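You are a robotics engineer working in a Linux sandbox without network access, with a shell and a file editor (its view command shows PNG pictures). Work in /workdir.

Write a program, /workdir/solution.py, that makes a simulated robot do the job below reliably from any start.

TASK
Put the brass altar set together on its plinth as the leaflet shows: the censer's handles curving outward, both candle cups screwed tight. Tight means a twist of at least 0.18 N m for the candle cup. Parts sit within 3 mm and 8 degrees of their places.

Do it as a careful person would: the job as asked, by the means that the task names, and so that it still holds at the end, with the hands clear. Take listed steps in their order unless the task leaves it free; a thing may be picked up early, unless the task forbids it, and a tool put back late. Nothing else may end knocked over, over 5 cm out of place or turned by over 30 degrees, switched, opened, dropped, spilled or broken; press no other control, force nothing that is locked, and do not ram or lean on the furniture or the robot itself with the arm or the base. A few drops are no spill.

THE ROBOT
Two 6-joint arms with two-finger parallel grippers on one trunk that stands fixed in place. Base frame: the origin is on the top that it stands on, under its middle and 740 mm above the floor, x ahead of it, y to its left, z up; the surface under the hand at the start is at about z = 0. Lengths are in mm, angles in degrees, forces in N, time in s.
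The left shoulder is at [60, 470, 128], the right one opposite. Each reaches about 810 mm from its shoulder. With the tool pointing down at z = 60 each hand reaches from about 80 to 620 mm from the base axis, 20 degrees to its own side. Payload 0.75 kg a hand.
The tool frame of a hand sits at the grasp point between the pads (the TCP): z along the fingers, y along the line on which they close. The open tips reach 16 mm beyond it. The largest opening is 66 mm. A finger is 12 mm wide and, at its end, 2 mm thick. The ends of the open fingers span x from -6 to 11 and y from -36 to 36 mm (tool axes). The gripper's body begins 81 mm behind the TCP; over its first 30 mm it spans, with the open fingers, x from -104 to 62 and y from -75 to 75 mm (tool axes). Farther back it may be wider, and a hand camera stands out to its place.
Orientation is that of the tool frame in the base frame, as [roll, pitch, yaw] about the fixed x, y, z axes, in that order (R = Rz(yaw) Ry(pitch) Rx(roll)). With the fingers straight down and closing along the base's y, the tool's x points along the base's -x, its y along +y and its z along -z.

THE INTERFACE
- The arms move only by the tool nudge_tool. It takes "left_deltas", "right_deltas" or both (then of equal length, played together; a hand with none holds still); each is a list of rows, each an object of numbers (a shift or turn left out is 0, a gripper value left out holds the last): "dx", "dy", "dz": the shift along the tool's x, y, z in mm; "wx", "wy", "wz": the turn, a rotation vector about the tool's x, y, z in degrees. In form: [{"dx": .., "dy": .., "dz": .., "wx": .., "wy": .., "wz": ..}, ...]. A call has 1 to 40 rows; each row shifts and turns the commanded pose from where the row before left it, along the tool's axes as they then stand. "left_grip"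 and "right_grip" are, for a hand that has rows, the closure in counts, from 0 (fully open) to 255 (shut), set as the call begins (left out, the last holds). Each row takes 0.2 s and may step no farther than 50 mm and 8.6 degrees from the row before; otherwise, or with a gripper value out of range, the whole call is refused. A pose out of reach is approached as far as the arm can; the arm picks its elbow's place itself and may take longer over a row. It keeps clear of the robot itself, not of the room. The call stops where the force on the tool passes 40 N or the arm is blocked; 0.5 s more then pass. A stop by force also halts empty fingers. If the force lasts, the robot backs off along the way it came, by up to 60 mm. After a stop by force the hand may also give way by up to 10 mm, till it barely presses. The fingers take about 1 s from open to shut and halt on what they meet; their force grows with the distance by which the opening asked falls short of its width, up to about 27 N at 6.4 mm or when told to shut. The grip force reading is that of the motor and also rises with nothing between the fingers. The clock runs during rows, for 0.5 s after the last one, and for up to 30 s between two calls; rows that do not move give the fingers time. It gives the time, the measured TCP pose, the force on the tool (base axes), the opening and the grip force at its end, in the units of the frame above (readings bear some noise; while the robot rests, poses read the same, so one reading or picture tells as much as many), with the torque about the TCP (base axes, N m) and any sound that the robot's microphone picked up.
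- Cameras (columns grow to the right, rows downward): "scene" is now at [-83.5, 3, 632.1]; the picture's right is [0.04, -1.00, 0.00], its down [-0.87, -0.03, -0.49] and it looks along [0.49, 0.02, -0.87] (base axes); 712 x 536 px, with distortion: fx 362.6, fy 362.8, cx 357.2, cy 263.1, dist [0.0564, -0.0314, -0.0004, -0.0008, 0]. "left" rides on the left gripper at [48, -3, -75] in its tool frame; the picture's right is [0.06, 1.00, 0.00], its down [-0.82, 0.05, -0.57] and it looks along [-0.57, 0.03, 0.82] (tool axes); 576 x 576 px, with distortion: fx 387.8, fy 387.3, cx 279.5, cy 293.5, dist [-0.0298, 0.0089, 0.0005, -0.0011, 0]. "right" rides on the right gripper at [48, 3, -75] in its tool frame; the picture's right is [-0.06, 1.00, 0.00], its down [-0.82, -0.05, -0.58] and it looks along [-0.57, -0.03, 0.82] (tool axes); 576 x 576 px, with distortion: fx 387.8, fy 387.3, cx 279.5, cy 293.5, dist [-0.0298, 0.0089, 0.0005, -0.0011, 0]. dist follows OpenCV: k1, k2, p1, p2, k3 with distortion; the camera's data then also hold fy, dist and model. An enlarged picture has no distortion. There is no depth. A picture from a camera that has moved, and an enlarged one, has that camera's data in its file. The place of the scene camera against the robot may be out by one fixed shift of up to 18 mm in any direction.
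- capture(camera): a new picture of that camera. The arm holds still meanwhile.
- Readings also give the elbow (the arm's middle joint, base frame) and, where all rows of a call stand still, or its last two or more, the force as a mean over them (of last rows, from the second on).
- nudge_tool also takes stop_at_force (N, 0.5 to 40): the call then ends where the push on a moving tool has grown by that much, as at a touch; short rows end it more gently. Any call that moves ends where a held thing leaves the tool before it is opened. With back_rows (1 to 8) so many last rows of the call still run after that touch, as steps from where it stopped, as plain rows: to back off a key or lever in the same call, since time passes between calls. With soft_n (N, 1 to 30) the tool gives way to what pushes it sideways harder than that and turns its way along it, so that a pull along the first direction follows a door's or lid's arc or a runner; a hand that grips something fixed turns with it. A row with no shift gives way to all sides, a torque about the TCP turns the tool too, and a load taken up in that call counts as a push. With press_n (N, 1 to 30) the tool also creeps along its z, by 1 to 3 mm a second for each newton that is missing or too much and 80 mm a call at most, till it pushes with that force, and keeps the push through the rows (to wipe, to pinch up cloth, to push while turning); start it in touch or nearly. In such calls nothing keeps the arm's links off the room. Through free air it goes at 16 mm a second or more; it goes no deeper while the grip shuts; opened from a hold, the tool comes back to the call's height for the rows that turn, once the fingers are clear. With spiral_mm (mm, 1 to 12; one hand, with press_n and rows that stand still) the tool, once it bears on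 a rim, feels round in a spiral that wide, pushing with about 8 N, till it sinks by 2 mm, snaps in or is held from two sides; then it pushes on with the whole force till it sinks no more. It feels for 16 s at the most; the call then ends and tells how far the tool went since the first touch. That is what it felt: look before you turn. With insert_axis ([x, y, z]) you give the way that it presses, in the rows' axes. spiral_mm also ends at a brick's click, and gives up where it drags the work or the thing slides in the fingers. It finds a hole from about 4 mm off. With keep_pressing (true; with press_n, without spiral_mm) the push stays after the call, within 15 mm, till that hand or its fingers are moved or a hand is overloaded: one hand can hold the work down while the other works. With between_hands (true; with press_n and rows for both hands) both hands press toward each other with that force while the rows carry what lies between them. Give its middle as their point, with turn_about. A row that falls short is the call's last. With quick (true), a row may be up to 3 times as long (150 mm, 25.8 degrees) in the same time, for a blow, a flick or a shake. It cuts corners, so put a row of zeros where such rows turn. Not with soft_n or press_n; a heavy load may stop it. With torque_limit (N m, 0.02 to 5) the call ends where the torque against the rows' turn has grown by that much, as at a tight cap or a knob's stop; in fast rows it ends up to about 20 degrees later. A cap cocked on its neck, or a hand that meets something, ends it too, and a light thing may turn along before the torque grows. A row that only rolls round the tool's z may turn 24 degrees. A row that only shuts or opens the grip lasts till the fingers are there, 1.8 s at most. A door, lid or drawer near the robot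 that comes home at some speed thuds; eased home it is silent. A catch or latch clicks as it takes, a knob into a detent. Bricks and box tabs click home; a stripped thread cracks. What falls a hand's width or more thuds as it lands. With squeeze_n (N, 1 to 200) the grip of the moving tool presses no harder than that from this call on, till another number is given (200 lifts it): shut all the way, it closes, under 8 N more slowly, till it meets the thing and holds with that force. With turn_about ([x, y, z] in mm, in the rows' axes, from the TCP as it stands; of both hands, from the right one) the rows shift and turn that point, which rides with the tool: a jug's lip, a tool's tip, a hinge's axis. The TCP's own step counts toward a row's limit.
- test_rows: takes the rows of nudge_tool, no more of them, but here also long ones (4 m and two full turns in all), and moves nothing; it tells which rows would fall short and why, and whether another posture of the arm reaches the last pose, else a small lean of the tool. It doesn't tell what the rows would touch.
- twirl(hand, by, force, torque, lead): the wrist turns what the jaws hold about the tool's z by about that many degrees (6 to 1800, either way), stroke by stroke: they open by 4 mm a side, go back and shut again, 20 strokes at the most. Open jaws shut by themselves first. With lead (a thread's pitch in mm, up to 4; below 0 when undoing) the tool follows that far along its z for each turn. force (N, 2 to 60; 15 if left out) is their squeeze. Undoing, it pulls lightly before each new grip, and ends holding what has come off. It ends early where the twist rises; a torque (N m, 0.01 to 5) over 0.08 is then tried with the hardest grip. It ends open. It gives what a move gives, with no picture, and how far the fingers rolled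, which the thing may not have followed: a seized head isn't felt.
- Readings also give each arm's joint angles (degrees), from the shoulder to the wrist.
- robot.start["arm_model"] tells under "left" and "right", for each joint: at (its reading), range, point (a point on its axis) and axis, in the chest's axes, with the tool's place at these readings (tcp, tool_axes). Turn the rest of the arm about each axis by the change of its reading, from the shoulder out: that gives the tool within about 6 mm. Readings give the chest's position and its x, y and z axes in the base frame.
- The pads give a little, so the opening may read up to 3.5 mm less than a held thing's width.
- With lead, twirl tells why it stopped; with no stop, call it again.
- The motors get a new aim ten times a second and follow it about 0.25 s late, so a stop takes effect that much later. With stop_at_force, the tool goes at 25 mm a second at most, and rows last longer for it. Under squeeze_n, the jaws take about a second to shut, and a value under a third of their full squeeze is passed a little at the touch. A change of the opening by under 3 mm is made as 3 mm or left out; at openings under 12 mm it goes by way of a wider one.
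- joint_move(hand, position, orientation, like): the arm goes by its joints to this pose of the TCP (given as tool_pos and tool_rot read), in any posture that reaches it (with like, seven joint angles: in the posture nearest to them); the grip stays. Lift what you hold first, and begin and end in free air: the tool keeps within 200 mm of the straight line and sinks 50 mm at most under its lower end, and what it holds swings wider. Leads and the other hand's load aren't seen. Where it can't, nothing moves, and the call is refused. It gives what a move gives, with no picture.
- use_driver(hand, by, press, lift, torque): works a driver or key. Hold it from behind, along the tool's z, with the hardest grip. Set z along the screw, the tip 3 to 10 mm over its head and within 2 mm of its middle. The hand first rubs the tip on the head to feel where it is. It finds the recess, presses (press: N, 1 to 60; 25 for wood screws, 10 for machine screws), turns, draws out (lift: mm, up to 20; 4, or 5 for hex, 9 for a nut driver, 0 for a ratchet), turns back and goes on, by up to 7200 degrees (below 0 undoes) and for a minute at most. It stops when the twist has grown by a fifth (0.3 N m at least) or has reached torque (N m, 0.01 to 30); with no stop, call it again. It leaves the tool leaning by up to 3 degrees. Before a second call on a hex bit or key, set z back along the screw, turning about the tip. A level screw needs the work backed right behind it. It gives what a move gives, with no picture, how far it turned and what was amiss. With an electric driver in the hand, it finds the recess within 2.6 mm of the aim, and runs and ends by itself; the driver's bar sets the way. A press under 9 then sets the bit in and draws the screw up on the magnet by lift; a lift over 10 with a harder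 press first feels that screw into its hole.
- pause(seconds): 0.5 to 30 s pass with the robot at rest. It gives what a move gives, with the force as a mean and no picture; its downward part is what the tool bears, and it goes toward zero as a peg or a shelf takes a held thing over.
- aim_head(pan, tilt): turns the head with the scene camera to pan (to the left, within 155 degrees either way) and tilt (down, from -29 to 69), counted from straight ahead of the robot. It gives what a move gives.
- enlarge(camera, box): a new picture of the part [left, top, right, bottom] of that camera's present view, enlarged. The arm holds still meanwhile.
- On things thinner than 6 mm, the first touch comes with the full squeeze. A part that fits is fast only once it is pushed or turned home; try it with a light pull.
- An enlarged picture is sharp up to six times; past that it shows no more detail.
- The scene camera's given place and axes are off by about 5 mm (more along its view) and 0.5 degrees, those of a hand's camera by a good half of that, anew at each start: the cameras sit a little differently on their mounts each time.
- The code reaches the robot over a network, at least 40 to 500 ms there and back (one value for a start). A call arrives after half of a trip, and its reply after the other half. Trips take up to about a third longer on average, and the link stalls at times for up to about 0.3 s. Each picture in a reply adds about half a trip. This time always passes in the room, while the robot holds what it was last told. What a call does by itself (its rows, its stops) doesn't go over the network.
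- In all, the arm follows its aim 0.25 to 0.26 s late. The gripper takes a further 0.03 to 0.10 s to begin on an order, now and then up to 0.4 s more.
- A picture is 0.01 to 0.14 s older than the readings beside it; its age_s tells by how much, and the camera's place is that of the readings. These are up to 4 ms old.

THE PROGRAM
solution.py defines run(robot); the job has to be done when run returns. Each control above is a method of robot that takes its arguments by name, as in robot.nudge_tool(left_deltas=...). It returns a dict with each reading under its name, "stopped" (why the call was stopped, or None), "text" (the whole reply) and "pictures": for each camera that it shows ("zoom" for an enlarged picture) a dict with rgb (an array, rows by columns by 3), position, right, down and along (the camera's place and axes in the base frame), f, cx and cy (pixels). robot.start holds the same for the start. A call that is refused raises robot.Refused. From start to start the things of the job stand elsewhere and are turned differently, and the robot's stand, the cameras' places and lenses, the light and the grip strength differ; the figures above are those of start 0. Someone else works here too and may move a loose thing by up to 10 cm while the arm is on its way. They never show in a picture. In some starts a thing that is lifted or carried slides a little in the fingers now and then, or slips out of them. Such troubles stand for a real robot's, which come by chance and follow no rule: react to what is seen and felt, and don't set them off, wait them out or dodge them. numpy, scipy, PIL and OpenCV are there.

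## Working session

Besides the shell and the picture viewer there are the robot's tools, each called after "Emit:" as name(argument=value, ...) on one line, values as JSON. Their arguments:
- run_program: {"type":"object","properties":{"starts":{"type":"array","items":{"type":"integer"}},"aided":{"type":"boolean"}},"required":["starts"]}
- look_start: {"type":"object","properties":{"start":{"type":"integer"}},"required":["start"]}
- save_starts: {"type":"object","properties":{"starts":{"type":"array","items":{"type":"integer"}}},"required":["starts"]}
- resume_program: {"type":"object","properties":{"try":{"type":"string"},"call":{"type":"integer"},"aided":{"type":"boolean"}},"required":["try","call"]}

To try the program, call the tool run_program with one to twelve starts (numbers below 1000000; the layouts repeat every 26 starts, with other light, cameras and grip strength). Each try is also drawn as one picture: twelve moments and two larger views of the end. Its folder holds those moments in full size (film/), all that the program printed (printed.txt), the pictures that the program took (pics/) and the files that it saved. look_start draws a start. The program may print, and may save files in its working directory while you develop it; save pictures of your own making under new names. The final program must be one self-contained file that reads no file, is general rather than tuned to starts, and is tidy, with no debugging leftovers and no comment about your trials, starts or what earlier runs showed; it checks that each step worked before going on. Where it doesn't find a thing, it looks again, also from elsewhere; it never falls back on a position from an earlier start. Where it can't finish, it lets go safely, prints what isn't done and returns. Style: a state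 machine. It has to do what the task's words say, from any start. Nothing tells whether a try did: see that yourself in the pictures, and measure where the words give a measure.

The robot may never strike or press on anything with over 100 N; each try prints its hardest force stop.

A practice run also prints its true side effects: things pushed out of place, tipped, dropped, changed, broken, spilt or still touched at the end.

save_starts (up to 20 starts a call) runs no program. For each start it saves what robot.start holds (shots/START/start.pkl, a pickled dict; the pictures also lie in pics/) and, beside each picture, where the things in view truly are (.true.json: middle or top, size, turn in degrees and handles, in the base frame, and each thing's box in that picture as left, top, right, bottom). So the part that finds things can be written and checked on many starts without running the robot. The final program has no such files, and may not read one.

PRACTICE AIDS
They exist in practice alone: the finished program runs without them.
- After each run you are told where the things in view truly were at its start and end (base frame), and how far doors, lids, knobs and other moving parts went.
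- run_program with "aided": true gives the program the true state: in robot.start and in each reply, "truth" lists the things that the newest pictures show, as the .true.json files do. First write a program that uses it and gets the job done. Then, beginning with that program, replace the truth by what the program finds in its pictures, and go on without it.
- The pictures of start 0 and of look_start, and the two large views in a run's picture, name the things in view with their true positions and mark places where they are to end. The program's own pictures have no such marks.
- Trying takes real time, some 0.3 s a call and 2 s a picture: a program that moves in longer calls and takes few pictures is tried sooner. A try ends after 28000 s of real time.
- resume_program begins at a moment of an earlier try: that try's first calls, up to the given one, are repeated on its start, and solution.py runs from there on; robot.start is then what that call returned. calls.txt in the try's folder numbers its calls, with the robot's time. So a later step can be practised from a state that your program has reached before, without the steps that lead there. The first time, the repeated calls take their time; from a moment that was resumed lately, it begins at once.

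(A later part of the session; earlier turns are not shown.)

```bash
cd /workdir && head -c 29000 src/g_machine.py
```

```text
from f_planner import *


# ---------------------------------------------------------------- the job

HELD_SIGMA = np.array([2.5, 0.5, 2.5, 1.5, 4.0, 3.0])
UNWATCHED_SIGMA = (2.0, 2.0, 0.0, 0.0, 0.0, 3.0)
# The twist, in N m, by which a tight cup resists more than one that still runs on its thread.
TIGHT = 0.185
PATIENCE = 30
HEAD_AHEAD = (8, 58)
HEAD_TURNS = [(45, 58), (-40, 58), (0, 69), (0, 42)]
TABLE_PATCHES = [(430, 200), (430, -120), (200, 180), (200, -150), (520, 20), (380, 430), (380, -400)]


class Assembly:
    """The state machine: each state is a method that returns the next one."""

    def __init__(self, robot):
        self.robot, self.world = robot, World(robot)
        self.arm = self.part = self.place = self.stroke = None
        self.moves, self.shunned, self.twists, self.tight = [], [], [], set()
        self.stops = [(arm, *stop) for arm in self.world.arms for stop in ((430, 5, 0), (370, 10, 50), (330, 0, -50))]
        self.progress = self.tries = self.searches = self.attempts = self.hard_strokes = 0
        self.just_surveyed = False

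    def run(self):
        state = self.begin
        while state:
            state = self.step(state)

    def step(self, state):
        """Runs a state; whatever goes wrong in it leads to recovery, while patience lasts."""
        try:
            return state()
        except Exception as trouble:
            print(f"Trouble in '{state.__name__}': {trouble}")
            self.tries += 1
            return self.recover if self.tries < PATIENCE + 12 else self.report

    # ------------------------------------------------------------ moving

    def other(self, arm):
        return self.world.arms[arm is self.world.arms[0]]

    def travel(self, arm, goal):
        """Takes the hand to a pose, straight or by way of its home, with a wide berth if there is one."""
        room = Room(self.world, arm)
        for margin, stops in itertools.product((22, 7), ([arm.pose, goal], [arm.pose, home_of(arm), goal])):
            ways = [room.way(start, end, margin) for start, end in zip(stops, stops[1:])]
            if None not in ways:
                legs = [arm.sweep(leg, 30) for corners in ways for leg in zip(corners, corners[1:])]
                return arm.follow(np.vstack(legs), still=2)
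        raise Trouble(f"no clear way for the {arm.side} arm")

    def park(self, *arms):
        for arm in sorted(arms, key=lambda arm: arm.load is not None):
            if gap(arm.pose, home_of(arm))[0] > 60:
                self.travel(arm, home_of(arm))

    def point_camera(self, arm, target, distance, lean=0, roll=0):
        """Takes the hand to where its camera sees a point a little above the fingers."""
        goals = []
        for more in (0, 10, 20, 35):
            T = spin("z", heading(target - arm.shoulder[:3, 3])) @ spin("y", 180 - lean - more) @ spin("z", roll)
            goals.append(pose(p=target - apply(T @ arm.camera.T, distance * unit((0, -0.15, 1)))) @ T)
        self.park(self.other(arm))
        self.travel(arm, min(goals, key=lambda T: strain(arm.solve(T))))

    def lower(self, tool_at, depth):
        """Lowers the held part until it gets no further; tool_at gives the tool's pose for a height of the part."""
        arm, stalls = self.arm, 0
        height = (arm.pose - tool_at(0))[2, 3]
        while stalls < 2 and height > 0.8:
            step = 10 if 12 < height < depth - 8 and not stalls else 4
            arm.glide(tool_at(max(height - step, -0.5 - stalls)), 2.5, free=False)
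            last, height = height, (arm.pose - tool_at(0))[2, 3]
            stalls = stalls + 1 if last - height < 0.5 else 0

    # ------------------------------------------------------------ holding

    def shut_on(self, arm, width):
        arm.grip(0)
        if not (arm.pinching and -4.5 < arm.opening - width < 2):
            raise Trouble(f"the fingers have not closed on the {self.part.kind.name}")

    def hold(self, arm, part_pose):
        self.arm, arm.load = arm, self.part
        self.world.attach(self.part, arm.tool, part_pose, HELD_SIGMA, arm.pose @ pose(p=PINCH))

    def allow_slide(self, scale):
        self.world.belief.loosen(self.part, HELD_SIGMA * scale, self.arm.pose @ pose(p=PINCH))

    def find_in_hand(self):
        """Finds the held part in the hand's picture, also where it has slid or swung between the pads."""
        part, held, view = self.part, self.part.T, self.arm.camera.view()
        for scale, angle in [(1, 0)] + [(2.5, angle) for angle in (0, 20, -20, 45, -45, 70, -70)] * self.arm.pinching:
            part.T = pose(p=PINCH) @ spin("y", angle) @ pose(p=-PINCH) @ held
            self.world.belief.reset(part, HELD_SIGMA * scale, self.arm.pose @ pose(p=PINCH))
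            if part in self.world.look([view], [part]):
                return
        part.T = held
        raise Trouble(f"the {part.kind.name} is not seen in the hand")

    def tool_for(self, wanted):
        """The tool pose that gives the held part a pose."""
        return nearest_copy(self.part.kind, wanted, self.part.world) @ inverse(self.part.T)

    def tool_over(self, height):
        """The tool pose that holds the part at a height over its seat, a little aside if the middle keeps failing."""
        aside = 0.55 * np.sqrt(max(self.attempts - 1, 0)) * np.exp(2.4j * self.attempts)
        return self.tool_for(self.world.seat(self.place) @ shift(aside.real, aside.imag, height))

    def tool_on_cup(self, turn, press=0.0):
        return pose(p=apply(self.part.world, CUP.pinches[0].point) - UP * press) @ spin("z", turn) @ self.stroke.grasp

    def swing_round(self, start, end):
        """Turns the open hand about the cup."""
        turns = np.linspace(start, end, 2 + int(abs(end - start) / 7))
        self.arm.follow(self.arm.solve(np.array([self.tool_on_cup(turn) for turn in turns])))

    def turn_cup(self):
        """Turns the gripped cup step by step while feeling the twist: how far it got, and whether the cup resisted.

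        The stroke also ends where a high twist has lasted for long, before the pads can slide off."""
        arm, stroke = self.arm, self.stroke
        turn, gripped, felt, rises = stroke.first, arm.opening, [], []
        while turn > stroke.last and arm.opening > gripped - 1:
            turn -= 3 if len(felt) < 3 or rises[-1] > TIGHT / 4 else 9
            arm.follow(arm.solve(self.tool_on_cup(turn, 0.8)[None]))
            felt.append(arm.twist)
            self.twists.append(arm.twist)
            rises.append(np.mean(felt[1:][-3:] or felt) - np.clip(np.median(self.twists), 0.03, 0.09))
            if len(felt) > 2 and rises[-1] >= TIGHT or len(felt) > 7 and min(rises[-8:]) > 0.6 * TIGHT:
                return turn, True
        return turn, False

    def look_at_seat(self, *also_needed):
        """Looks from three sides at the part near its place, and tells how far it is from its seat."""
        world, part = self.world, self.part
        point = part.world[:3, 3] + UP * min(part.mesh.middle[2], 20) / 2
        radius = max(part.mesh.radius + 15, 60)
        cameras = (world.eye, self.other(self.arm).camera)
        seen = world.look_at_set([self.arm.camera.view()] + [camera.closeup(point, radius) for camera in cameras], [part])
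        for thing in (part, *also_needed):
            if thing not in seen:
                raise Trouble(f"the {thing.kind.name} is not where it should be")
        return world.offset(self.place, part)

    def undone(self):
        """The places that are empty, and those whose cups are not tight."""
        seated = self.world.seated
        return [name for name, place in PLACES.items()
                if name not in seated or place.kind is CUP and seated[name] not in self.tight]

    # ------------------------------------------------------------ states: getting to know the table

    def begin(self):
        for arm in self.world.arms:
            arm.follow(arm.sweep([arm.joints, *arm.line(arm.pose, home_of(arm), 100)], 30), still=2)
            self.world.locate_camera(arm)
        return self.survey

    def survey(self):
        """Brings what is known of the table up to date, with both arms out of the way."""
        world = self.world
        self.park(*world.arms)
        self.robot.aim_head(pan=HEAD_AHEAD[0], tilt=HEAD_AHEAD[1])
        view = world.overview()
        if world.plinth:
            world.follow_plinth(view)
        world.drop_vanished(view)
        world.survey(view)
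        self.just_surveyed = True
        return self.calibrate if self.stops and world.plinth else self.choose

    def calibrate(self):
        """Looks at the table from several postures, which shows the errors of the arms and the cameras."""
        world = self.world
        arm, *stop = self.stops.pop(0)
        self.point_camera(arm, world.plinth.middle + (0, np.sign(arm.shoulder[1, 3]) * 60, 0), *stop)
        world.look([arm.camera.view()], [world.plinth] + world.all_of(BLOCK) + world.loose())
        if self.stops:
            return self.calibrate
        for leaflet in world.all_of(LEAFLET):
            world.forget(leaflet)
        return self.survey

    def search(self):
        """Looks for what is missing from one more place: first with the head, then with the hands."""
        world = self.world
        for part in [part for part in world.loose() if part.quality < 0.8 and not self.searches]:
            world.forget(part)
        turn = self.searches % (len(HEAD_TURNS) + len(TABLE_PATCHES))
        self.searches += 1
        if turn < len(HEAD_TURNS):
            self.park(*world.arms)
            self.robot.aim_head(pan=HEAD_TURNS[turn][0], tilt=HEAD_TURNS[turn][1])
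            world.survey(world.overview())
        else:
            x, y = TABLE_PATCHES[turn - len(HEAD_TURNS)]
            arm = world.arms[y < 0]
            self.point_camera(arm, np.array([x, y, 0]), 400)
            world.survey(arm.camera.view())
            world.survey(world.overview())
        return self.survey

    def choose(self):
        """Plans the next step of the leaflet."""
        world, undone = self.world, self.undone()
        if len(PLACES) - len(undone) > self.progress:
            self.progress, self.tries, self.searches, self.shunned = len(PLACES) - len(undone), 0, 0, []
        self.tries += 1
        if any(arm.load for arm in world.arms):
            return self.decide
        if not undone:
            return self.inspect
        if self.tries > PATIENCE:
            return self.finish
        kind = PLACES[undone[0]].kind
        self.place = next((name for name in undone if name in world.seated), None)
        if self.place and kind is CUP:
            return self.reach_for_cup
        if not world.plinth or not world.loose(kind):
            return self.search
        self.moves = rescue(world) if not self.progress and self.tries < PATIENCE / 2 else []
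        if self.moves:
            return self.reach
        in_the_way = [part for part in world.loose(kind) if overlap(part, world.plinth)]
        for parts in filter(None, (in_the_way, world.loose(kind))):
            self.moves = Route(world, parts, world.open_places(kind), self.shunned).moves
            if self.moves:
                return self.reach
        for part in world.loose(kind):
            world.forget(part)
        return self.search

    # ------------------------------------------------------------ states: taking a part

    def reach(self):
        """Brings the open hand before the part, and makes sure that all is still as planned."""
        world, move = self.world, self.moves[0]
        self.arm, self.part = arm, part = move.arm, move.subject
        to_part, doubt = inverse(part.world), world.belief.doubt(part, arm.camera)
        self.park(self.other(arm))
        self.travel(arm, arm.backed(move.tool_pose, standoff(part.mesh, to_part @ move.tool_pose) + 40 * (doubt > 4)))
        arm.grip(opening_for(move.width))
        just_surveyed, self.just_surveyed = self.just_surveyed, False
        if not just_surveyed and world.drop_vanished(world.overview()):
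            return self.survey
        world.belief.loosen(part, UNWATCHED_SIGMA, pose(p=part.middle))
        if part not in world.look([arm.camera.view(), world.eye.closeup(part.middle, part.mesh.radius + 30)], [part]):
            world.forget(part)
            return self.survey
        correction = part.world @ to_part
        self.moves[0] = move._replace(part_pose=correction @ move.part_pose, tool_pose=correction @ move.tool_pose)
        distance, angle = gap(self.moves[0].tool_pose, move.tool_pose)
        return self.grasp if distance < 4 and angle < 6 and doubt <= 4 or self.tries > PATIENCE / 2 else self.choose

    def grasp(self):
        arm, part, move = self.arm, self.part, self.moves[0]
        arm.glide(arm.backed(move.tool_pose, standoff(part.mesh, inverse(part.world) @ move.tool_pose) - FINGERTIP), 6)
        arm.glide(move.tool_pose, 5)
        arm.settle(move.tool_pose, tolerance=0.8, tries=3)
        self.shut_on(arm, move.width)
        self.hold(arm, move.part_pose)
        arm.glide(shift(z=max(25, self.world.engaged(part) + 8)) @ arm.pose, 6)
        self.find_in_hand()
        return self.decide

    def decide(self):
        """Plans on from the way in which the part is really held."""
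        world, part = self.world, self.part
        due = self.tries < PATIENCE and part.kind is PLACES[self.undone()[0]].kind
        places = world.open_places(part.kind) if due else []
        self.moves = Route(world, [part], places, self.shunned).moves or [way_to_let_go(world, self.arm)]
        if self.moves[0] is None:
            self.moves = []
            raise Trouble(f"there is no way to go on with the {part.kind.name}")
        return {SEAT: self.carry, SET_DOWN: self.set_down, OFFER: self.hand_over}[self.moves[0].action]

    def set_down(self):
        world, arm, part, move = self.world, self.arm, self.part, self.moves[0]
        self.park(self.other(arm))
        self.travel(arm, shift(z=25) @ move.tool_pose)
        with suppress(Trouble):
            self.find_in_hand()
        rest = nearest_copy(part.kind, move.part_pose, part.world)
        goal = self.tool_for(rest)
        fingers, hand = height_of_hand(goal, opening_for(move.width))
        self.lower(lambda height: shift(z=height + max(0, 1 - fingers, 6 - hand)) @ goal, 8)
        arm.grip(opening_for(move.width))
        arm.load = None
        world.attach(part, None, rest, np.add(ON_THE_TABLE, UNWATCHED_SIGMA), pose(p=part.middle))
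        arm.glide(arm.backed(arm.pose, standoff(part.mesh, inverse(rest) @ arm.pose)), 6)
        if part in world.look([arm.camera.view()], [part]):
            return self.choose
        world.forget(part)
        return self.survey

    def hand_over(self):
        world, part, (offer, receive) = self.world, self.part, self.moves[:2]
        giver, taker = offer.arm, receive.arm
        grasp = inverse(offer.tool_pose @ part.T) @ receive.tool_pose
        self.park(taker)
        self.travel(giver, offer.tool_pose)
        self.find_in_hand()
        taker.grip(opening_for(receive.width))
        self.travel(taker, taker.backed(part.world @ grasp, 50))
        self.allow_slide(0.2)
        if part not in world.look([taker.camera.view(), giver.camera.view()], [part]):
            raise Trouble(f"the {part.kind.name} is not where it is offered")
        taker.glide(part.world @ grasp, 5)
        taker.settle(part.world @ grasp, tolerance=0.7, tries=4)
        self.shut_on(taker, receive.width)
        giver.load = None
        self.hold(taker, part.world)
        giver.grip(opening_for(offer.width))
        giver.glide(giver.backed(giver.pose, 50), 6)
        self.park(giver)
        self.find_in_hand()
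        return self.decide

    # ------------------------------------------------------------ states: seating a part

    def carry(self):
        move = self.moves[0]
        self.place, self.attempts = move.subject, 0
        self.park(self.other(self.arm))
        self.travel(self.arm, shift(z=PLACES[self.place].depth + HOVER) @ move.tool_pose)
        self.allow_slide(1)
        return self.align

    def align(self):
        """Brings the part just over its seat, until one more look no longer changes what is known."""
        depth = PLACES[self.place].depth
        for _ in range(5):
            self.allow_slide(0.2)
            before = self.world.offset(self.place, self.part)
            after = self.look_at_seat(self.world.bearer(self.place))
            distance, angle = gap(self.tool_over(0), self.moves[0].tool_pose)
            if distance > 12 or angle > 12:
                return self.choose
            near = after[2] < depth + 9 and np.abs(after - before).max() < 1.5
            self.arm.settle(self.tool_over(depth + (3.5 if near else 6)), self.part.T[:3, 3], 0.4 if near else 1.0)
            if near:
                return self.insert
        raise Trouble(f"the {self.part.kind.name} does not keep still")

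    def insert(self):
        depth = PLACES[self.place].depth
        self.lower(self.tool_over, depth)
        self.allow_slide(0.4)
        height = self.look_at_seat()[2]
        self.attempts += 1
        if height < min(depth - 3.5, 2.5) or height < depth - 4 and self.attempts > 2:
            return self.release
        if self.attempts > 12:
            raise Trouble(f"the {self.part.kind.name} does not go in")
        if height < depth - 4:
            self.arm.glide(self.tool_over(height + 1.5), free=False)
            return self.insert
        self.arm.glide(shift(z=max(depth + 5 - height, 3)) @ self.arm.pose, free=False)
        return self.align

    def release(self):
        """Lets go, draws back and checks that the part has stayed in its seat."""
        world, arm, part, name = self.world, self.arm, self.part, self.place
        arm.grip(opening_for(self.moves[0].width))
        arm.load, self.moves = None, []
        world.take_in(name, part)
        arm.glide(arm.backed(arm.pose, standoff(part.mesh, inverse(part.world) @ arm.pose)), 6)
        with suppress(Trouble):
            self.look_at_seat()
            if world.sits(name, part):
                return self.choose
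        world.forget(part)
        return self.survey

    # ------------------------------------------------------------ states: screwing a cup tight

    def reach_for_cup(self):
        self.part, self.moves, self.twists = self.world.seated[self.place], [], []
        self.attempts = self.hard_strokes = 0
        self.stroke = best_stroke(self.world, self.part)
        if self.stroke is None:
            raise Trouble("neither hand can turn the cup")
        self.arm = arm = self.stroke.arm
        self.park(self.other(arm))
        self.travel(arm, arm.backed(self.tool_on_cup(self.stroke.middle), 45))
        arm.grip(opening_for(CUP.pinches[0].width))
        self.look_at_seat()
        arm.glide(self.tool_on_cup(self.stroke.middle), 5)
        self.swing_round(self.stroke.middle, self.stroke.first)
        return self.screw

    def screw(self):
        """One stroke. The cup has to resist twice running, each time in a fresh grip."""
        arm, stroke, width = self.arm, self.stroke, CUP.pinches[0].width
        self.world.belief.loosen(self.part, RELEASED_SIGMA * 0.3)
        self.look_at_seat()
        arm.settle(self.tool_on_cup(stroke.first), tolerance=0.7, tries=3)
        self.shut_on(arm, width)
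        turn, resisted = self.turn_cup()
        arm.grip(opening_for(width))
        self.hard_strokes = self.hard_strokes + 1 if resisted else self.hard_strokes * (stroke.first - turn < 25)
        self.attempts += 1
        done = self.hard_strokes == 2
        self.swing_round(turn, stroke.middle if done else stroke.first)
        if not done and (len(self.twists) > 600 or self.attempts > 70):
            raise Trouble("the cup does not get tight")
        return self.leave_cup if done else self.screw

    def leave_cup(self):
        """A cup that resists and has sunk by the length of its thread is tight."""
        self.arm.glide(self.arm.backed(self.arm.pose, 45), 6)
        self.world.belief.loosen(self.part, RELEASED_SIGMA * 0.5)
        if self.look_at_seat()[2] > -THREAD * 0.65:
            raise Trouble("the cup resists before it is down")
        self.tight.add(self.part)
        return self.choose

    # ------------------------------------------------------------ states: trouble and the end

    def recover(self):
        """Frees the hands from whatever they were at, and finds out what they still hold."""
        world = self.world
        self.shunned += self.moves[:1]
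        self.moves = []
        for arm in world.arms:
            if arm.load and not arm.pinching:
                world.forget(arm.load)
                arm.load = None
            if arm.pinching and not arm.load:
                arm.grip(opening_for(arm.opening))
            if not arm.load and Room(world, arm).in_transit(arm.pose) < 15:
                with suppress(Trouble):
                    arm.glide(arm.backed(arm.pose, 50), 6)
        if self.arm and self.arm.load:
            with suppress(Trouble):
                self.arm.glide(shift(z=world.engaged(self.part) + 12) @ self.arm.pose, free=False)
                self.find_in_hand()
        elif self.part in world.loose():
            world.forget(self.part)
        return self.survey

    def inspect(self):
        """Checks the whole set once more with the hands clear of it; what has left its seat is done again."""
        world = self.world
        self.park(*world.arms)
        cameras = (world.eye, *(arm.camera for arm in world.arms))
        views = [camera.closeup(world.plinth.middle + UP * 70, 200) for camera in cameras]
        topmost = {name: part for name, part in world.seated.items() if part.kind in (LID, HANDLE, CUP)}
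        seen = world.look_at_set(views, topmost.values())
        for part in [part for name, part in topmost.items() if part in seen and not world.sits(name, part)]:
            world.forget(part)
        world.drop_vanished(views[0])
        return self.survey if self.undone() and self.tries < PATIENCE else self.report

    def finish(self):
        self.park(*self.world.arms)
        return self.report

    def report(self):
        print("Not done: " + ", ".join(self.undone()) if self.undone() else "The altar set is together.")
        return None


def run(robot):
    Assembly(robot).run()
```

```bash
cd /workdir && cat dev/dbg.py dev/stub.py dev/t38.py dev/t41.py dev/ed.py; ls runs | tail -20
```

```text
"""Runs the machine with a record of each look (overlay pictures in dbg/), snapshots and resumption."""
from u import *
import os,traceback,glob
import g_machine as G
from g_machine import *
from log import Recorder
def short(k): return k.name.split()[-1]
KINDS=PARTS+[PLINTH,BLOCK,LEAFLET]
SHARED={**{'k'+k.name:k for k in KINDS},**{'m'+k.name:k.mesh for k in KINDS},'hand':HAND,'base':ARM_BASE,'up':UPPER_LINK,'fore':FORE_LINK,'pole':CAMERA_POLE,'polem':CAMERA_POLE.mesh,
  **{'f%d'%i:m for i,m in enumerate(FINGER_ENDS+FINGER_ROOTS)}}
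IDS={id(v):k for k,v in SHARED.items()}
class P(pickle.Pickler):
    def persistent_id(s,o):
        if isinstance(o,Recorder): return 'robot'
        if isinstance(o,(Fit,View)) or type(o).__name__ in('function','method'): return 'none'
        if isinstance(o,np.ndarray) and o.ndim==3 and o.shape[0]>400 and o.dtype==np.uint8: return 'img%d,%d'%o.shape[:2]
        return IDS.get(id(o))
class U(pickle.Unpickler):
    robot=None
    def persistent_load(s,k):
        if k.startswith('img'): return np.zeros(tuple(map(int,k[3:].split(',')))+(3,),np.uint8)
        return s.robot if k=='robot' else None if k=='none' else SHARED[k]
def load(path,robot=None):
    u=U(open(path,'rb')); u.robot=robot; A,state=u.load()
    for o,k in((A,'step'),(A.world,'look')): vars(o).pop(k,None)
    return A,state
def name(b): return short(b.kind) if hasattr(b,'kind') else 'finger'
def mkview(frame,png,focal,centre):
    v=View.__new__(View); v.rgb=cv2.imdecode(np.frombuffer(png,np.uint8),1).astype(np.float32); v.focal,v.centre,v.frame,v.camera=focal,centre,frame,frame; v.size=np.array(v.rgb.shape[1::-1]); return v
def prior(run,n=None):
    f=run if n is None else sorted(glob.glob(f'/workdir/runs/{run}*'))[0]+'/see/%03d.prior'%n
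    w,views,watched,a=U(open(f,'rb')).load(); vars(w).pop('look',None)
    return w,[mkview(*v) for v in views],watched,a
def f1(v): return '['+' '.join('%.1f'%x for x in np.ravel(v))+']'
FIT=[None]; _fit=Fit.__init__
def fit_logged(s,*a,**k): FIT[0]=s; _fit(s,*a,**k)
Fit.__init__=fit_logged
_ident=World.identify
def ident_logged(s,view,blob,kinds):
    t=_ident(s,view,blob,kinds)
    print('   found',f"{short(t.kind)} q{t.quality:.2f} {f1(t.middle)} tilt {angle_between(t.world[:3,2],UP):.0f}" if t else f'nothing at {f1(view.on_level(blob.mean(0),20))} n{len(blob)}'); return t
World.identify=ident_logged
_forget=World.forget
def forget_logged(s,t): print('   forget',short(t.kind),f1(t.middle)); _forget(s,t)
World.forget=forget_logged
_shut=Assembly.shut_on
def shut_logged(s,arm,width):
    try: _shut(s,arm,width)
    finally: print('      shut',arm.opening,'of',width,'force',arm.reply[arm.side+'_grasp_force'])
Assembly.shut_on=shut_logged
_seat=Assembly.look_at_seat
def seat_logged(s,*a,**k):
    o=_seat(s,*a,**k); print('      offset',f1(o)); return o
Assembly.look_at_seat=seat_logged
_glide=Arm.glide
def glide_logged(s,goal,pace=4.,free=True,**k):
    a=s.pose; _glide(s,goal,pace,free,**k); p=s.load.T[:3,3] if s.load else PINCH
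    if not free: print('      push',f1(apply(goal,p)-apply(a,p)),'miss',f1(apply(s.pose,p)-apply(goal,p)),'F',f1(s.reply[s.side+'_force']))
Arm.glide=glide_logged
def instrument(robot,limit=None,snap=None):
    for d in('dbg','snap','see'): os.makedirs(d,exist_ok=True)
    robot=Recorder(robot); base=0; state=None
    if snap:
        A,state=load(snap,robot); base=int(os.path.basename(snap)[:4])
    else: A=Assembly(robot)
    w=A.world; count=[0]; t0=time.time(); look=w.look
    def logged(views,watched,*a,**k):
        watched=list(watched); count[0]+=1
        P(open(f'see/{count[0]:03d}.prior','wb')).dump((w,[(v.frame,cv2.imencode('.png',v.rgb.clip(0,255).round().astype(np.uint8))[1].tobytes(),v.focal,v.centre) for v in views],watched,a))
        t=time.time(); ok=look(views,watched,*a,**k); f=FIT[0]
        txt=' '.join(f"{name(b)}:"+'/'.join('%d'%(100*f.agreement(b,v)[0]) if f.agreement(b,v)[1] else '-' for v in views) for b in ok)
        bad=[name(b) for b in watched if b not in ok and any(v.shows(b) for v in views)]
        print(f"   look {count[0]} s{f.surprise if f else 0:.1f} {txt}",('NOT '+' '.join(bad)) if bad else '')
        for i,v in enumerate(views):
            cv2.imwrite(f'dbg/{count[0]:03d}_{i}.jpg',draw(v,w.bodies,[b for b in watched if v.shows(b)])[...,::-1],[1,93])
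        pickle.dump([[(IDS[id(b.mesh)],inverse(v.frame.world)@b.world,b in ok) for b in w.bodies] for v in views],open(f'see/{count[0]:03d}.post','wb'))
        return ok
    w.look=logged
    seq=A.seq=[]
    def step(fn):
        t=fn.__name__; extra=''
        if t in('reach','carry','set_down','hand_over') and A.moves:
            extra=' '.join(f"{m.action[:4]}:{m.arm.side[0]}{angle_between(m.tool_pose[:3,2],-UP):.0f}" for m in A.moves)+' '+str(A.moves[-1].subject)
        n=base+len(robot.log)
        print(f"[{n} {robot.clock:.0f}s {time.time()-t0:.0f}r] {t} {extra}",flush=True)
        P(open(f'snap/{n:04d}_{t}.pkl','wb')).dump((A,t))
        for e in robot.log[:-3]: e[2].pop('pictures',None)
        if limit and t=='choose' and len(w.seated)>=limit: raise SystemExit
        k=len(A.twists)
        def guarded():
            try: return fn()
            except Trouble as e: seq.append(f'!{n}:{t}:{str(e)[:70]}'); raise
            except Exception as e: traceback.print_exc(file=sys.stdout,limit=-4); seq.append(f'!!{n}:{t}:{e!r}'[:100]); raise
        guarded.__name__=t
        nxt=Assembly.step(A,guarded)
        if t=='screw': print('      twist',' '.join('%d'%round(100*x) for x in A.twists[k:]))
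        if t=='reach_for_cup' and A.stroke: print('      stroke',A.stroke.arm.side,'lean %.0f'%angle_between(A.stroke.grasp[:3,2],-UP),A.stroke.first,A.stroke.last)
        if t in('search','set_down') or t=='reach' and nxt==A.survey or t=='insert' and A.attempts in(3,6,9): seq.append(f'{n}:{t}')
        if t=='screw' and A.hard_strokes: seq.append('tw'+'/'.join('%d'%round(100*x) for x in A.twists[max(k,len(A.twists)-4):]))
        return nxt
    A.step=step
    return A,robot,state
def run(robot,limit=None,snap=None,hook=None,quiet=1):
    out=sys.stdout; sys.stdout=open('trace.txt','w')
    A,robot,state=instrument(robot,limit,glob.glob('/workdir/runs/'+snap)[0] if snap else None)
    try:
        if hook: state=hook(A) or state
        state=getattr(A,state or 'begin')
        while state: state=A.step(state)
    except SystemExit: pass
    except Exception: traceback.print_exc(file=sys.stdout,limit=-4)
    pickle.dump([(n,k,{x:y for x,y in r.items() if x!='pictures'}) for n,k,r in robot.log],open('log.pkl','wb'))
    sys.stdout.close(); sys.stdout=out
    print('; '.join(A.seq)[:900])
    for l in open('trace.txt').readlines()[-quiet:]: print(l.rstrip()[:160])
import sys; sys.path.insert(0,'/workdir/dev')
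import dbg
def run(robot): dbg.run(robot)
from dbg import *
run='/workdir/runs/019_start28'
L=pickle.load(open(run+'/log.pkl','rb'))
S=sorted(glob.glob(run+'/snap/*_screw.pkl')); A,_=load(S[4]); arm=A.arm; cup=A.part
a,b=[int(os.path.basename(s)[:4]) for s in S[4:6]]
G=inverse(A.stroke.grasp)@shift(z=-26)
for i in range(a,b):
    n,k,r=L[i]
    if 'right_deltas' not in k: continue
    j=joints_for(inverse(arm.shoulder)@arm.read_pose(r)); T=arm.linkage.poses(j)[2]@arm.tool.T@G
    d=T[:3,3]+26*T[:3,2]-apply(cup.world,(0,0,26))
    print(i,len(k['right_deltas']),f1(d),'tilt',f1(np.degrees(T[:2,2])),r['right_force'],r['right_torque'],r['right_opening'])
from dbg import *
run='/workdir/runs/019_start44'
L=pickle.load(open(run+'/log.pkl','rb'))
for n in (290,302,314,327,363,375,929,943,955,967):
    f=[s for s in sorted(glob.glob(run+'/snap/*_grasp.pkl')) if int(os.path.basename(s)[:4])>=n][0]; A,_=load(f); m=A.moves[0]; arm=m.arm; n=int(os.path.basename(f)[:4])
    print(n,'goal',f1(m.tool_pose[:3,3]),'j',arm.solve(m.tool_pose).round(),'w',m.width,'h',f1(height_of_hand(m.tool_pose,opening_for(m.width))),'room',f1(Room(A.world,arm,[A.part]).at(m.tool_pose,m.width,opening_for(m.width))))
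    for i in range(n,n+3):
        nm,k,r=L[i]; s=arm.side
        if s+'_deltas' not in k: continue
        j=joints_for(inverse(arm.shoulder)@arm.read_pose(r)); T=arm.linkage.poses(j)[2]@arm.tool.T
        print('   ',len(k[s+'_deltas']),f1(T[:3,3]-m.tool_pose[:3,3]),r[s+'_force'],r[s+'_torque'],(r['stopped'] or '')[:20],[l[:150] for l in r['text'].split('\n') if 'short' in l or 'clear' in l or 'reach' in l][:1])
        if r['stopped']: break
def sub(f,*pairs):
    f='/workdir/'+f if '/' in f else __import__('glob').glob('/workdir/src/'+f+'_*.py')[0]
    s=open(f).read()
    for a,b in zip(pairs[::2],pairs[1::2]):
        assert s.count(a)==1,(f,a,s.count(a))
        s=s.replace(a,b)
    open(f,'w').write(s)
def between(f,a,b,new):
    f='/workdir/'+f if '/' in f else __import__('glob').glob('/workdir/src/'+f+'_*.py')[0]
    s=open(f).read(); assert s.count(a)==1,(a,s.count(a)); i=s.index(a); j=s.index(b,i) if b else len(s)
    open(f,'w').write(s[:i]+new+s[j:])
011_start0
012_start0
013_start0
014_start0
015_start0
016_start0
017_start1
017_start3
017_start5
017_start6
018_start0
018_start1
018_start3
018_start5
019_start28
019_start30
019_start37
019_start42
019_start44
019_start46
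```

```bash
cd /workdir && cat src/c_vision.py
```

```text
from b_shapes import *


# ---------------------------------------------------------------- frames and how well they are known

class Frame:
    """A pose relative to a parent frame."""

    size = 6

    def __init__(self, T, parent=None):
        self.T, self.parent = T, parent

    def move(self, step):
        self.T = self.T @ from_twist(step)

    def levers(self):
        """The twists of the frame that a unit step in each of its unknowns brings about."""
        return np.eye(6)

    def chain(self):
        return [self] + (self.parent.chain() if self.parent else [])

    @property
    def world(self):
        return self.parent.world @ self.T if self.parent else self.T


class Body(Frame):
    """A frame with a shape."""

    def __init__(self, mesh, T, parent=None):
        super().__init__(T, parent)
        self.mesh = mesh

    @property
    def middle(self):
        return apply(self.world, self.mesh.middle)


class Belief:
    """The joint uncertainty of all frames that pictures can correct."""

    def __init__(self):
        self.slots, self.covariance = {}, np.zeros((0, 0))

    def reset(self, frame, sigma, axes=None):
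        """Starts the frame's uncertainty anew."""
        if frame not in self.slots:
            self.slots[frame] = np.arange(frame.size) + len(self.covariance)
            self.covariance = np.pad(self.covariance, (0, frame.size))
        slot = self.slots[frame]
        self.covariance[slot, :] = self.covariance[:, slot] = 0
        self.loosen(frame, sigma, axes)

    def loosen(self, frame, sigma, axes=None):
        """Adds uncertainty: mm along and degrees about the axes of a pose in the world, or the frame's own."""
        spread = np.diag(np.asarray(sigma, float))
        if axes is not None:
            T = inverse(frame.world) @ axes
            R, swept = T[:3, :3], np.radians(np.cross(T[:3, 3], T[:3, :3].T)).T
            spread = np.block([[R, swept], [np.zeros((3, 3)), R]]) @ spread
        self.covariance[np.ix_(self.slots[frame], self.slots[frame])] += spread @ spread.T

    def fade(self, frame, keep, sigma):
        """Keeps only a share of what is known of a frame that wanders about its parent."""
        frame.T = from_twist(to_twist(frame.T) * keep)
        self.covariance[self.slots[frame], :] *= keep
        self.covariance[:, self.slots[frame]] *= keep
        self.loosen(frame, np.sqrt(1 - keep ** 2) * np.asarray(sigma))

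    def forget(self, frame):
        kept = np.setdiff1d(np.arange(len(self.covariance)), self.slots.pop(frame))
        self.covariance = self.covariance[np.ix_(kept, kept)]
        self.slots = {other: np.searchsorted(kept, slot) for other, slot in self.slots.items()}

    def move(self, step):
        for frame, slot in self.slots.items():
            frame.move(step[slot])

    def save(self):
        return dict(self.slots), self.covariance.copy(), [dict(vars(frame)) for frame in self.slots]

    def restore(self, saved):
        self.slots, self.covariance = dict(saved[0]), saved[1].copy()
        for frame, state in zip(self.slots, saved[2]):
            vars(frame).update(state)

    def levers(self, body, camera, points, slopes):
        """How the unknowns move points of a body, relative to a camera, along the given directions."""
        J = np.zeros((len(points), len(self.covariance)))
        carrying, viewing = body.chain(), camera.chain()
        for frame in set(carrying) ^ set(viewing):
            if frame in self.slots:
                T = frame.world
                turning = np.radians(np.cross(points - T[:3, 3], slopes))
                J[:, self.slots[frame]] = np.c_[slopes @ T[:3, :3], turning @ T[:3, :3]] @ frame.levers()
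                J[:, self.slots[frame]] *= 1 if frame in carrying else -1
        return J

    def doubt(self, body, other):
        """How far a body may be from where it is taken to be, relative to another frame."""
        J = self.levers(body, other, np.tile(body.middle, (3, 1)), np.eye(3))
        return np.sqrt(np.linalg.eigvalsh(J @ self.covariance @ J.T)[-1])


# ---------------------------------------------------------------- pictures

TABLE = np.array([(-130, -680), (730, 680)])


def on_table(points, border=0):
    """Which points lie over the part of the table on which things can be."""
    return np.all((points[..., :2] > TABLE[0] + border) & (points[..., :2] < TABLE[1] - border), axis=-1)


def camera_pose(picture):
    axes = np.array([picture["right"], picture["down"], picture["along"]], float).T
    return pose(orthonormal(axes), picture["position"])


def lens_matrix(picture):
    return np.array([[picture["f"], 0, picture["cx"]], [0, picture.get("fy", picture["f"]), picture["cy"]], [0, 0, 1.0]])


class View:
    """An undistorted picture, the camera that took it and the frame from which it was taken."""

    def __init__(self, picture, camera):
        K = lens_matrix(picture)
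        self.camera = self.frame = camera
        self.focal, self.centre = K.diagonal()[:2], K[:2, 2]
        rgb = np.ascontiguousarray(picture["rgb"], np.uint8)
        self.size = np.array(rgb.shape[1::-1])
        if picture.get("dist") is not None:
            maps = cv2.initUndistortRectifyMap(K, np.asarray(picture["dist"], float), None, K,
                                               rgb.shape[1::-1], cv2.CV_32FC1)
            rgb = cv2.remap(rgb, *maps, cv2.INTER_CUBIC, borderMode=cv2.BORDER_REPLICATE)
        self.rgb = cv2.GaussianBlur(rgb.astype(np.float32), (0, 0), 0.6)

    def pixels(self, points):
        """Pixels of points given in the camera's frame."""
        return points[..., :2] / np.maximum(points[..., 2:], 1.0) * self.focal + self.centre

    def project(self, points):
        return self.pixels(apply(inverse(self.frame.world), points))

    def scale(self, point):
        """Pixels to the millimetre at a point."""
        return self.focal[0] / max(apply(inverse(self.frame.world), point)[2], 1.0)

    def rays(self, pixels):
        flat = (np.asarray(pixels, float) - self.centre) / self.focal
        return np.concatenate([flat, np.ones(flat.shape[:-1] + (1,))], axis=-1)

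    def on_level(self, pixels, z):
        """Where the lines of sight through the pixels reach the height z."""
        T = self.frame.world
        d = self.rays(pixels) @ T[:3, :3].T
        return T[:3, 3] + d * (z - T[2, 3]) / np.minimum(d[..., 2:], -1e-3)

    def holds(self, pixels, border=0):
        return np.all((pixels >= border) & (pixels <= self.size - 1 - border), axis=-1)

    def shows(self, body):
        """Whether a fair part of a body, or a large patch of it, lies in the picture."""
        points = apply(inverse(self.frame.world) @ body.world, body.mesh.sparse)
        share = np.mean(self.holds(self.pixels(points)) & (points[:, 2] > 20))
        return share > min(0.5, (25 / body.mesh.radius) ** 2)

    def sample(self, pixels):
        return cv2.remap(self.rgb, pixels.astype(np.float32), None, cv2.INTER_LINEAR, borderMode=cv2.BORDER_REPLICATE)

    @cached_property
    def tones(self):
        """For each material a map from -1 to 1 of how much a pixel looks like it."""
        logs = np.log(np.maximum(self.rgb, 0) + 12)
        red, yellow = logs[..., 0] - logs[..., 1], logs[..., 1] - logs[..., 2]
        columns, rows = np.mgrid[4:self.size[0]:8, 4:self.size[1]:8].reshape(2, -1)
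        table = on_table(self.on_level(np.c_[columns, rows], 0)) & (red + yellow < -0.2)[rows, columns]
        if table.sum() > 100:
            red = red - np.median(red[rows, columns][table]) - 0.21
            yellow = yellow - np.median(yellow[rows, columns][table]) - 0.17
        brass = (yellow - 0.6 * red - 0.27) / 0.12
        glare = (self.rgb[..., :2].min(2) - 225) / 30
        maps = {"brass": np.maximum(brass, np.minimum(glare, 0.4)),
                "red wood": np.minimum(red - 0.17, red - yellow - 0.12) / 0.1,
                "light wood": np.minimum(np.minimum(red - 0.08, yellow - 0.12), 0.15 - np.abs(yellow - red - 0.03)) / 0.06,
                "grey": (0.22 - np.abs(red + yellow - 0.11)) / 0.1,
                "paper": np.minimum((0.3 - np.abs(red + yellow - 0.11)) / 0.1, logs.mean(2) * 3 - 12.5)}
        return {material: np.clip(tone, -1, 1) for material, tone in maps.items()}

    def cast(self, bodies, pixels):
        """For each pixel the index of the nearest body (-1 for none) and its depth."""
        rays = self.rays(pixels).astype(np.float32)
        nearness, index = np.full(len(rays), 1e-6, np.float32), np.full(len(rays), -1)
        to_camera = inverse(self.frame.world)
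        for k, body in enumerate(bodies):
            vertices = apply(to_camera @ body.world, body.mesh.vertices)
            if vertices[:, 2].max() < 1:
                continue
            outline = self.pixels(vertices)
            near = np.flatnonzero(np.all((pixels >= outline.min(0)) & (pixels <= outline.max(0)), axis=1))
            if not len(near):
                continue
            a, b, c = vertices[body.mesh.faces.T]
            planes = np.array([np.cross(b, c), np.cross(c, a), np.cross(a, b)])
            volume = np.sum(planes[0] * a, axis=1)
            front = volume < -1e-3
            if not front.any():
                continue
            planes = (planes[:, front] / volume[front, None]).astype(np.float32)
            u, v, w = planes @ rays[near].T
            found = ((u + v + w) * (np.minimum(np.minimum(u, v), w) >= 0)).max(0)
            nearer = found > nearness[near]
            nearness[near[nearer]], index[near[nearer]] = found[nearer], k
        return index, 1 / nearness

    def paint(self, canvas, mesh, T, value, zoom=1.0, corner=(0, 0)):
        """Fills the silhouette of a mesh on a canvas that shows the picture, zoomed, from a corner on."""
        T = inverse(self.frame.world) @ T
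        vertices = apply(T, mesh.vertices)
        front = np.sum((mesh.normals @ T[:3, :3].T) * vertices[mesh.faces[:, 0]], axis=1) < 0
        faces = mesh.faces[front & (vertices[mesh.faces, 2].min(1) > 10)]
        pixels = (self.pixels(vertices) + 0.5) * zoom - 0.5 - corner
        for triangle in np.round(np.clip(pixels, -3e4, 3e4) * 8).astype(np.int32)[faces]:
            cv2.fillConvexPoly(canvas, triangle, value, cv2.LINE_8, 3)

    def hiding(self, body, bodies):
        """The bodies that may cover the given one or be taken for it."""
        eye = self.frame.world[:3, 3]
        distance = np.linalg.norm(body.middle - eye)
        return [other for other in bodies if other is not body and (
            other.mesh.material == body.mesh.material
            or other.mesh.material in ("black", "brass") and np.linalg.norm(other.middle - eye) < distance + 20)]


class Camera(Frame):
    """The frame of one of the robot's cameras, and its pictures."""

    def __init__(self, robot, name, T, parent):
        super().__init__(T, parent)
        self.robot, self.name = robot, name
        lens = robot.start["pictures"][name]
        self.matrix, self.distortion = lens_matrix(lens), np.asarray(lens.get("dist", np.zeros(5)), float)
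        self.resolution = np.array(lens["rgb"].shape[1::-1])

    def view(self):
        return View(self.robot.capture(camera=self.name)["pictures"][self.name], self)

    def closeup(self, point, radius):
        """An enlarged view of what lies within a radius of a point."""
        seen = np.maximum(apply(inverse(self.world), point), (-np.inf, -np.inf, 1.0))
        flat = np.clip(seen / seen[2], -1.2, 1.2)
        middle = cv2.projectPoints(flat[None], np.zeros(3), np.zeros(3), self.matrix, self.distortion)[0].ravel()
        half = np.clip(radius * self.matrix[0, 0] * np.linalg.norm(flat) / seen[2], 48, self.resolution.min() / 2 - 1)
        middle = np.clip(middle, half, self.resolution - half)
        box = [int(v) for v in np.r_[middle - half, middle + half]]
        return View(self.robot.enlarge(camera=self.name, box=box)["pictures"]["zoom"], self)


class Evidence:
    """A view's tone of one material, zoomed, and without an opinion where certain bodies are."""

    def __init__(self, view, material, hiding, zoom):
        self.view, self.zoom = view, zoom
        self.tone = cv2.resize(view.tones[material], None, fx=zoom, fy=zoom, interpolation=cv2.INTER_AREA)
        hidden = np.zeros(self.tone.shape, np.uint8)
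        for body in hiding:
            view.paint(hidden, body.mesh, body.world, 1, zoom)
        self.tone[cv2.dilate(hidden, np.ones((3, 3))) > 0] = 0

    def blobs(self, least):
        """The pixels, in the view, of each patch on the table that is larger than so many square millimetres."""
        count, labels = cv2.connectedComponents((self.tone > 0.45).astype(np.uint8))
        blobs = []
        for label in np.flatnonzero(np.bincount(labels.ravel())[1:] > 5) + 1:
            pixels = (np.argwhere(labels == label)[:, ::-1] + 0.5) / self.zoom - 0.5
            point = self.view.on_level(pixels.mean(0), 20)
            if on_table(point) and len(pixels) > least * (self.view.scale(point) * self.zoom) ** 2:
                blobs.append(pixels)
        return sorted(blobs, key=len, reverse=True)

    def match(self, mesh, T, window):
        """Slides a silhouette about by up to so many pixels: its best score, 2 at most, and its offset there."""
        window = int(window * self.zoom) + 1
        pixels = self.view.project(apply(T, mesh.vertices)) * self.zoom
        low, high = (np.clip(p, -window, np.array(self.tone.shape[::-1]) + window).astype(int)
                     for p in (pixels.min(0), pixels.max(0)))
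        corner, size = low - 5, high - low + 11
        inside = np.zeros(size[::-1], np.uint8)
        self.view.paint(inside, mesh, T, 1, self.zoom, corner)
        if not inside.any():
            return 0.0, np.zeros(2)
        ring = cv2.dilate(inside, np.ones((7, 7))) - inside
        template = (inside / inside.sum() - ring / max(ring.sum(), 1)).astype(np.float32)
        patch = cv2.warpAffine(self.tone, np.c_[np.eye(2), window - corner], tuple(map(int, size + 2 * window)))
        _, score, _, best = cv2.minMaxLoc(cv2.matchTemplate(patch, template, cv2.TM_CCORR))
        return score, (np.array(best) - window) / self.zoom


# ---------------------------------------------------------------- fitting shapes to pictures

# The mix of the logarithms of red, green and blue by which a material stands out from the others.
STANDS_OUT = {"brass": (0, 1, -1), "red wood": (1, -1, 0), "light wood": (1, 0, -1), "paper": (1, 0, -0.5),
              "black": (-0.3, -0.25, -0.25)}
# Rounded, varnished edges mirror the table, which blurs the outline by so many millimetres.
OUTLINE_BLUR = {"red wood": 0.6, "light wood": 0.4}
Marks = namedtuple("Marks", "view body points normals targets weights outline found")


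def edge_samples(view, body, bodies, spacing=5.0):
    """Visible points on a body's edges, their normals in the picture, and which of them are outline."""
    mesh = body.mesh
    T = inverse(view.frame.world) @ body.world
    vertices = apply(T, mesh.vertices)
    front = (np.sum((mesh.normals @ T[:3, :3].T) * vertices[mesh.faces[:, 0]], axis=1) < 0)[mesh.sides]
    drawn = (front[:, 0] != front[:, 1]) | (mesh.creased & front.all(1))
    edges = mesh.edges[drawn & (vertices[mesh.edges, 2].min(1) > 15)]
    ends = view.pixels(vertices[edges])
    lengths = np.linalg.norm(ends[:, 1] - ends[:, 0], axis=1)
    total = np.cumsum(lengths)
    places = np.arange(spacing / 2, lengths.sum(), max(spacing, lengths.sum() / 1200))
    k = np.searchsorted(total, places)
    along = 1 - (total[k] - places) / lengths[k]
    a, b = vertices[edges[k].T]
    points = a + (b - a) * (along * a[:, 2] / (along * a[:, 2] + (1 - along) * b[:, 2]))[:, None]
    normals = unit(ends[k, 1] - ends[k, 0])[:, ::-1] * (1, -1)
    inside = view.holds(view.pixels(points), 5)
    points, normals = points[inside], normals[inside]
    pixels = view.pixels(points)
    index, depth = view.cast(bodies, np.vstack([pixels, pixels + 1.5 * normals, pixels - 1.5 * normals]))
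    index, depth = index.reshape(3, -1), depth.reshape(3, -1)
    alike = np.array([other.mesh.material in (mesh.material, "black") for other in bodies] + [False])[index[1:]]
    mine = index[1:] == bodies.index(body)
    covered = (~mine & (depth[1:] < points[:, 2] - 4)).any(0)
    visible = (depth[0] > points[:, 2] - 0.7) & mine.any(0) & ~covered
    normals = np.where((alike[0] & ~alike[1])[:, None], -normals, normals)
    return apply(inverse(T), points[visible]), normals[visible], (alike[0] != alike[1])[visible]


def agreed_offsets(strength, offsets, normals, reach):
    """The offsets along the normals that come from the one shift which lays most edges on steps."""
    line = np.linspace(-reach, reach, 2 * int(min(2 * reach, 12)) + 1)
    shifts = np.stack(np.meshgrid(line, line), axis=-1).reshape(-1, 2)
    columns = np.clip(np.round((normals @ shifts.T - offsets[0]) * 2), 0, len(offsets) - 1).astype(int)
    scores = np.take_along_axis(strength, columns, axis=1).sum(0)
    return normals @ shifts[np.argmax(scores * (1 - 0.15 * np.sum(shifts ** 2, axis=1) / reach ** 2))]


def find_edges(view, body, samples, reach):
    """Looks along the normals of a body's edges for the matching steps in the picture."""
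    points, normals, outline = samples
    if not len(points):
        return None
    material, scale = body.mesh.material, view.scale(apply(body.world, points.mean(0)))
    pixels = view.project(apply(body.world, points))
    steps = np.arange(-np.ceil(reach) - 4, np.ceil(reach) + 4.1, 0.5)
    line = pixels[:, None] + normals[:, None] * steps[:, None]
    tangent = (normals[:, ::-1] * (1, -1))[:, None]
    colours = sum(view.sample(line + tangent * t) for t in (-1.5, 0, 1.5)) / 3
    logs = np.log(colours + 12)
    ratio = logs @ np.array(STANDS_OUT[material], np.float32)
    drop = (ratio[:, :-6] - ratio[:, 6:]) / 0.22
    change = np.linalg.norm(logs[:, :-4] - logs[:, 4:], axis=2)[:, 1:-1] / 0.22
    strength = np.maximum(np.where(outline[:, None], drop, change), 0)
    offsets = steps[3:-3]
    blur = 0.4 ** 2 + (scale * np.where(outline, OUTLINE_BLUR.get(material, 0.15), 0.15)) ** 2
    trust = np.where(outline, 1.0, 0.4) / blur
    apart = offsets - agreed_offsets(np.sqrt(strength) * np.sqrt(trust[:, None]), offsets, normals, reach)[:, None]
    peak = np.zeros(strength.shape, bool)
    peak[:, 1:-1] = (strength[:, 1:-1] >= strength[:, :-2]) & (strength[:, 1:-1] > strength[:, 2:])
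    window = np.where(outline, np.maximum(0.7 * reach, 4 * np.sqrt(blur)), 2.0)[:, None]
    score = np.tanh(strength / 1.5) * np.exp(-0.5 * (apart / window) ** 2) * peak * (np.abs(apart) <= window)
    best, rows = score.argmax(1), np.arange(len(points))
    found = (score[rows, best] > 0) & (strength[rows, best] > 0.55)

    # The edge lies where the colour changes fastest; a parabola gives the fraction of a pixel.
    patch = colours[rows[:, None], np.clip(best[:, None] + 3 + np.arange(-5, 6), 0, len(steps) - 1)]
    slope = np.einsum("nkc,nc->nk", patch[:, 2:] - patch[:, :-2], unit(patch[:, 8] - patch[:, 2]))
    top = slope[:, 2:-2].argmax(1) + 2
    before, middle, after = (slope[rows, top + d] for d in (-1, 0, 1))
    fraction = np.clip(0.5 * (before - after) / np.minimum(before - 2 * middle + after, -1e-6), -1, 1)
    offset = offsets[best] + 0.5 * (top - 4 + fraction)

    # Neighbouring points share their errors, so the outline and the inner edges count as a limited number of them.
    weights = found * np.tanh(strength[rows, best] / 1.5) * (outline | (reach < 10 and material != "black"))
    weights *= trust / (1 + np.where(outline, weights[outline].sum(), weights[~outline].sum()) / 30)
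    return Marks(view, body, points, normals, pixels + normals * offset[:, None], weights, outline, found)


def misses(marks):
    """How far, in pixels, each edge point lies from the step that was found for it."""
    return np.sum((marks.view.project(apply(marks.body.world, marks.points)) - marks.targets) * marks.normals, axis=1)


class Fit:
    """Corrects a belief until the edges of bodies match the views: each sighting is a view and a body."""

    def __init__(self, belief, sightings, bodies, reach=None):
        self.belief = belief
        self.prior = np.linalg.inv(belief.covariance)
        self.moved = np.zeros(len(self.prior))
        reach = reach or self.align(sightings, bodies)
        for reach in [r for r in (30, 20, 12, 7, 4, 3, 2.5) if r <= reach]:
            marks = (find_edges(view, body, edge_samples(view, body, bodies), reach) for view, body in sightings)
            self.marks = [m for m in marks if m]
            for tolerance in (reach, reach * 0.6, reach * 0.45):
                information = self.adjust(tolerance)
        belief.covariance = np.linalg.inv(information)
        self.surprise = np.sqrt(self.moved @ self.prior @ self.moved)

    def move(self, step):
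        self.belief.move(step)
        self.moved += step

    def levers(self, view, body, points, directions):
        """How many pixels the unknowns move points of a body along directions in the picture."""
        camera, points = view.frame.world, apply(body.world, points)
        seen = apply(inverse(camera), points)
        slopes = directions * view.focal / np.maximum(seen[:, 2:], 20)
        slopes = np.c_[slopes, -np.sum(slopes * seen[:, :2], axis=1) / np.maximum(seen[:, 2], 20)]
        return self.belief.levers(body, view.frame, points, slopes @ camera[:3, :3].T)

    def align(self, sightings, bodies):
        """Slides uncertain bodies onto their colours, and tells how far their edges may still be out."""
        covariance = self.belief.covariance.copy()

        def spread(view, body, point):
            J = self.levers(view, body, np.array([point, point]), np.eye(2))
            return J, J @ covariance @ J.T

        for view, body in sightings:
            J, S = spread(view, body, body.mesh.middle)
            window = 3.5 * np.sqrt(np.linalg.eigvalsh(S)[-1])
            if window > 10 and body.mesh.material in view.tones:
                size = body.mesh.radius * view.scale(body.middle)
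                evidence = Evidence(view, body.mesh.material, view.hiding(body, bodies), min(1.0, 60 / size))
                score, offset = evidence.match(body.mesh, body.world, min(window, 200))
                if score > 0.4:
                    gain = covariance @ J.T @ np.linalg.inv(S + np.eye(2) * (1.5 + 0.02 * size) ** 2)
                    self.move(gain @ offset)
                    covariance -= gain @ J @ covariance
        variances = [np.trace(spread(view, body, corner)[1]) for view, body in sightings
                     for corner in (body.mesh.low, body.mesh.high)]
        return max(7, 3 * np.sqrt(max(variances, default=0)))

    def adjust(self, tolerance):
        """One robust least-squares step."""
        information, pull = self.prior.copy(), self.prior @ self.moved
        for marks in self.marks:
            J = self.levers(marks.view, marks.body, marks.points, marks.normals)
            used = np.flatnonzero(J.any(0))
            J, miss = J[:, used], misses(marks)
            weights = marks.weights / (1 + (miss / tolerance) ** 2) ** 2
            information[np.ix_(used, used)] += J.T @ (J * weights[:, None])
            pull[used] += J.T @ (miss * weights)
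        self.move(-np.linalg.solve(information, pull))
        return information

    def agreement(self, body=None, view=None):
        """The share of outline points that the pictures bear out, and how many there are."""
        chosen = [m for m in self.marks if body in (None, m.body) and view in (None, m.view)]
        hits = sum(np.sum(m.outline & m.found & (np.abs(misses(m)) < 1.0 + m.view.scale(m.body.middle) *
                                                 2 * OUTLINE_BLUR.get(m.body.mesh.material, 0.15))) for m in chosen)
        count = sum(np.sum(m.outline) for m in chosen)
        return hits / max(count, 1), count
```

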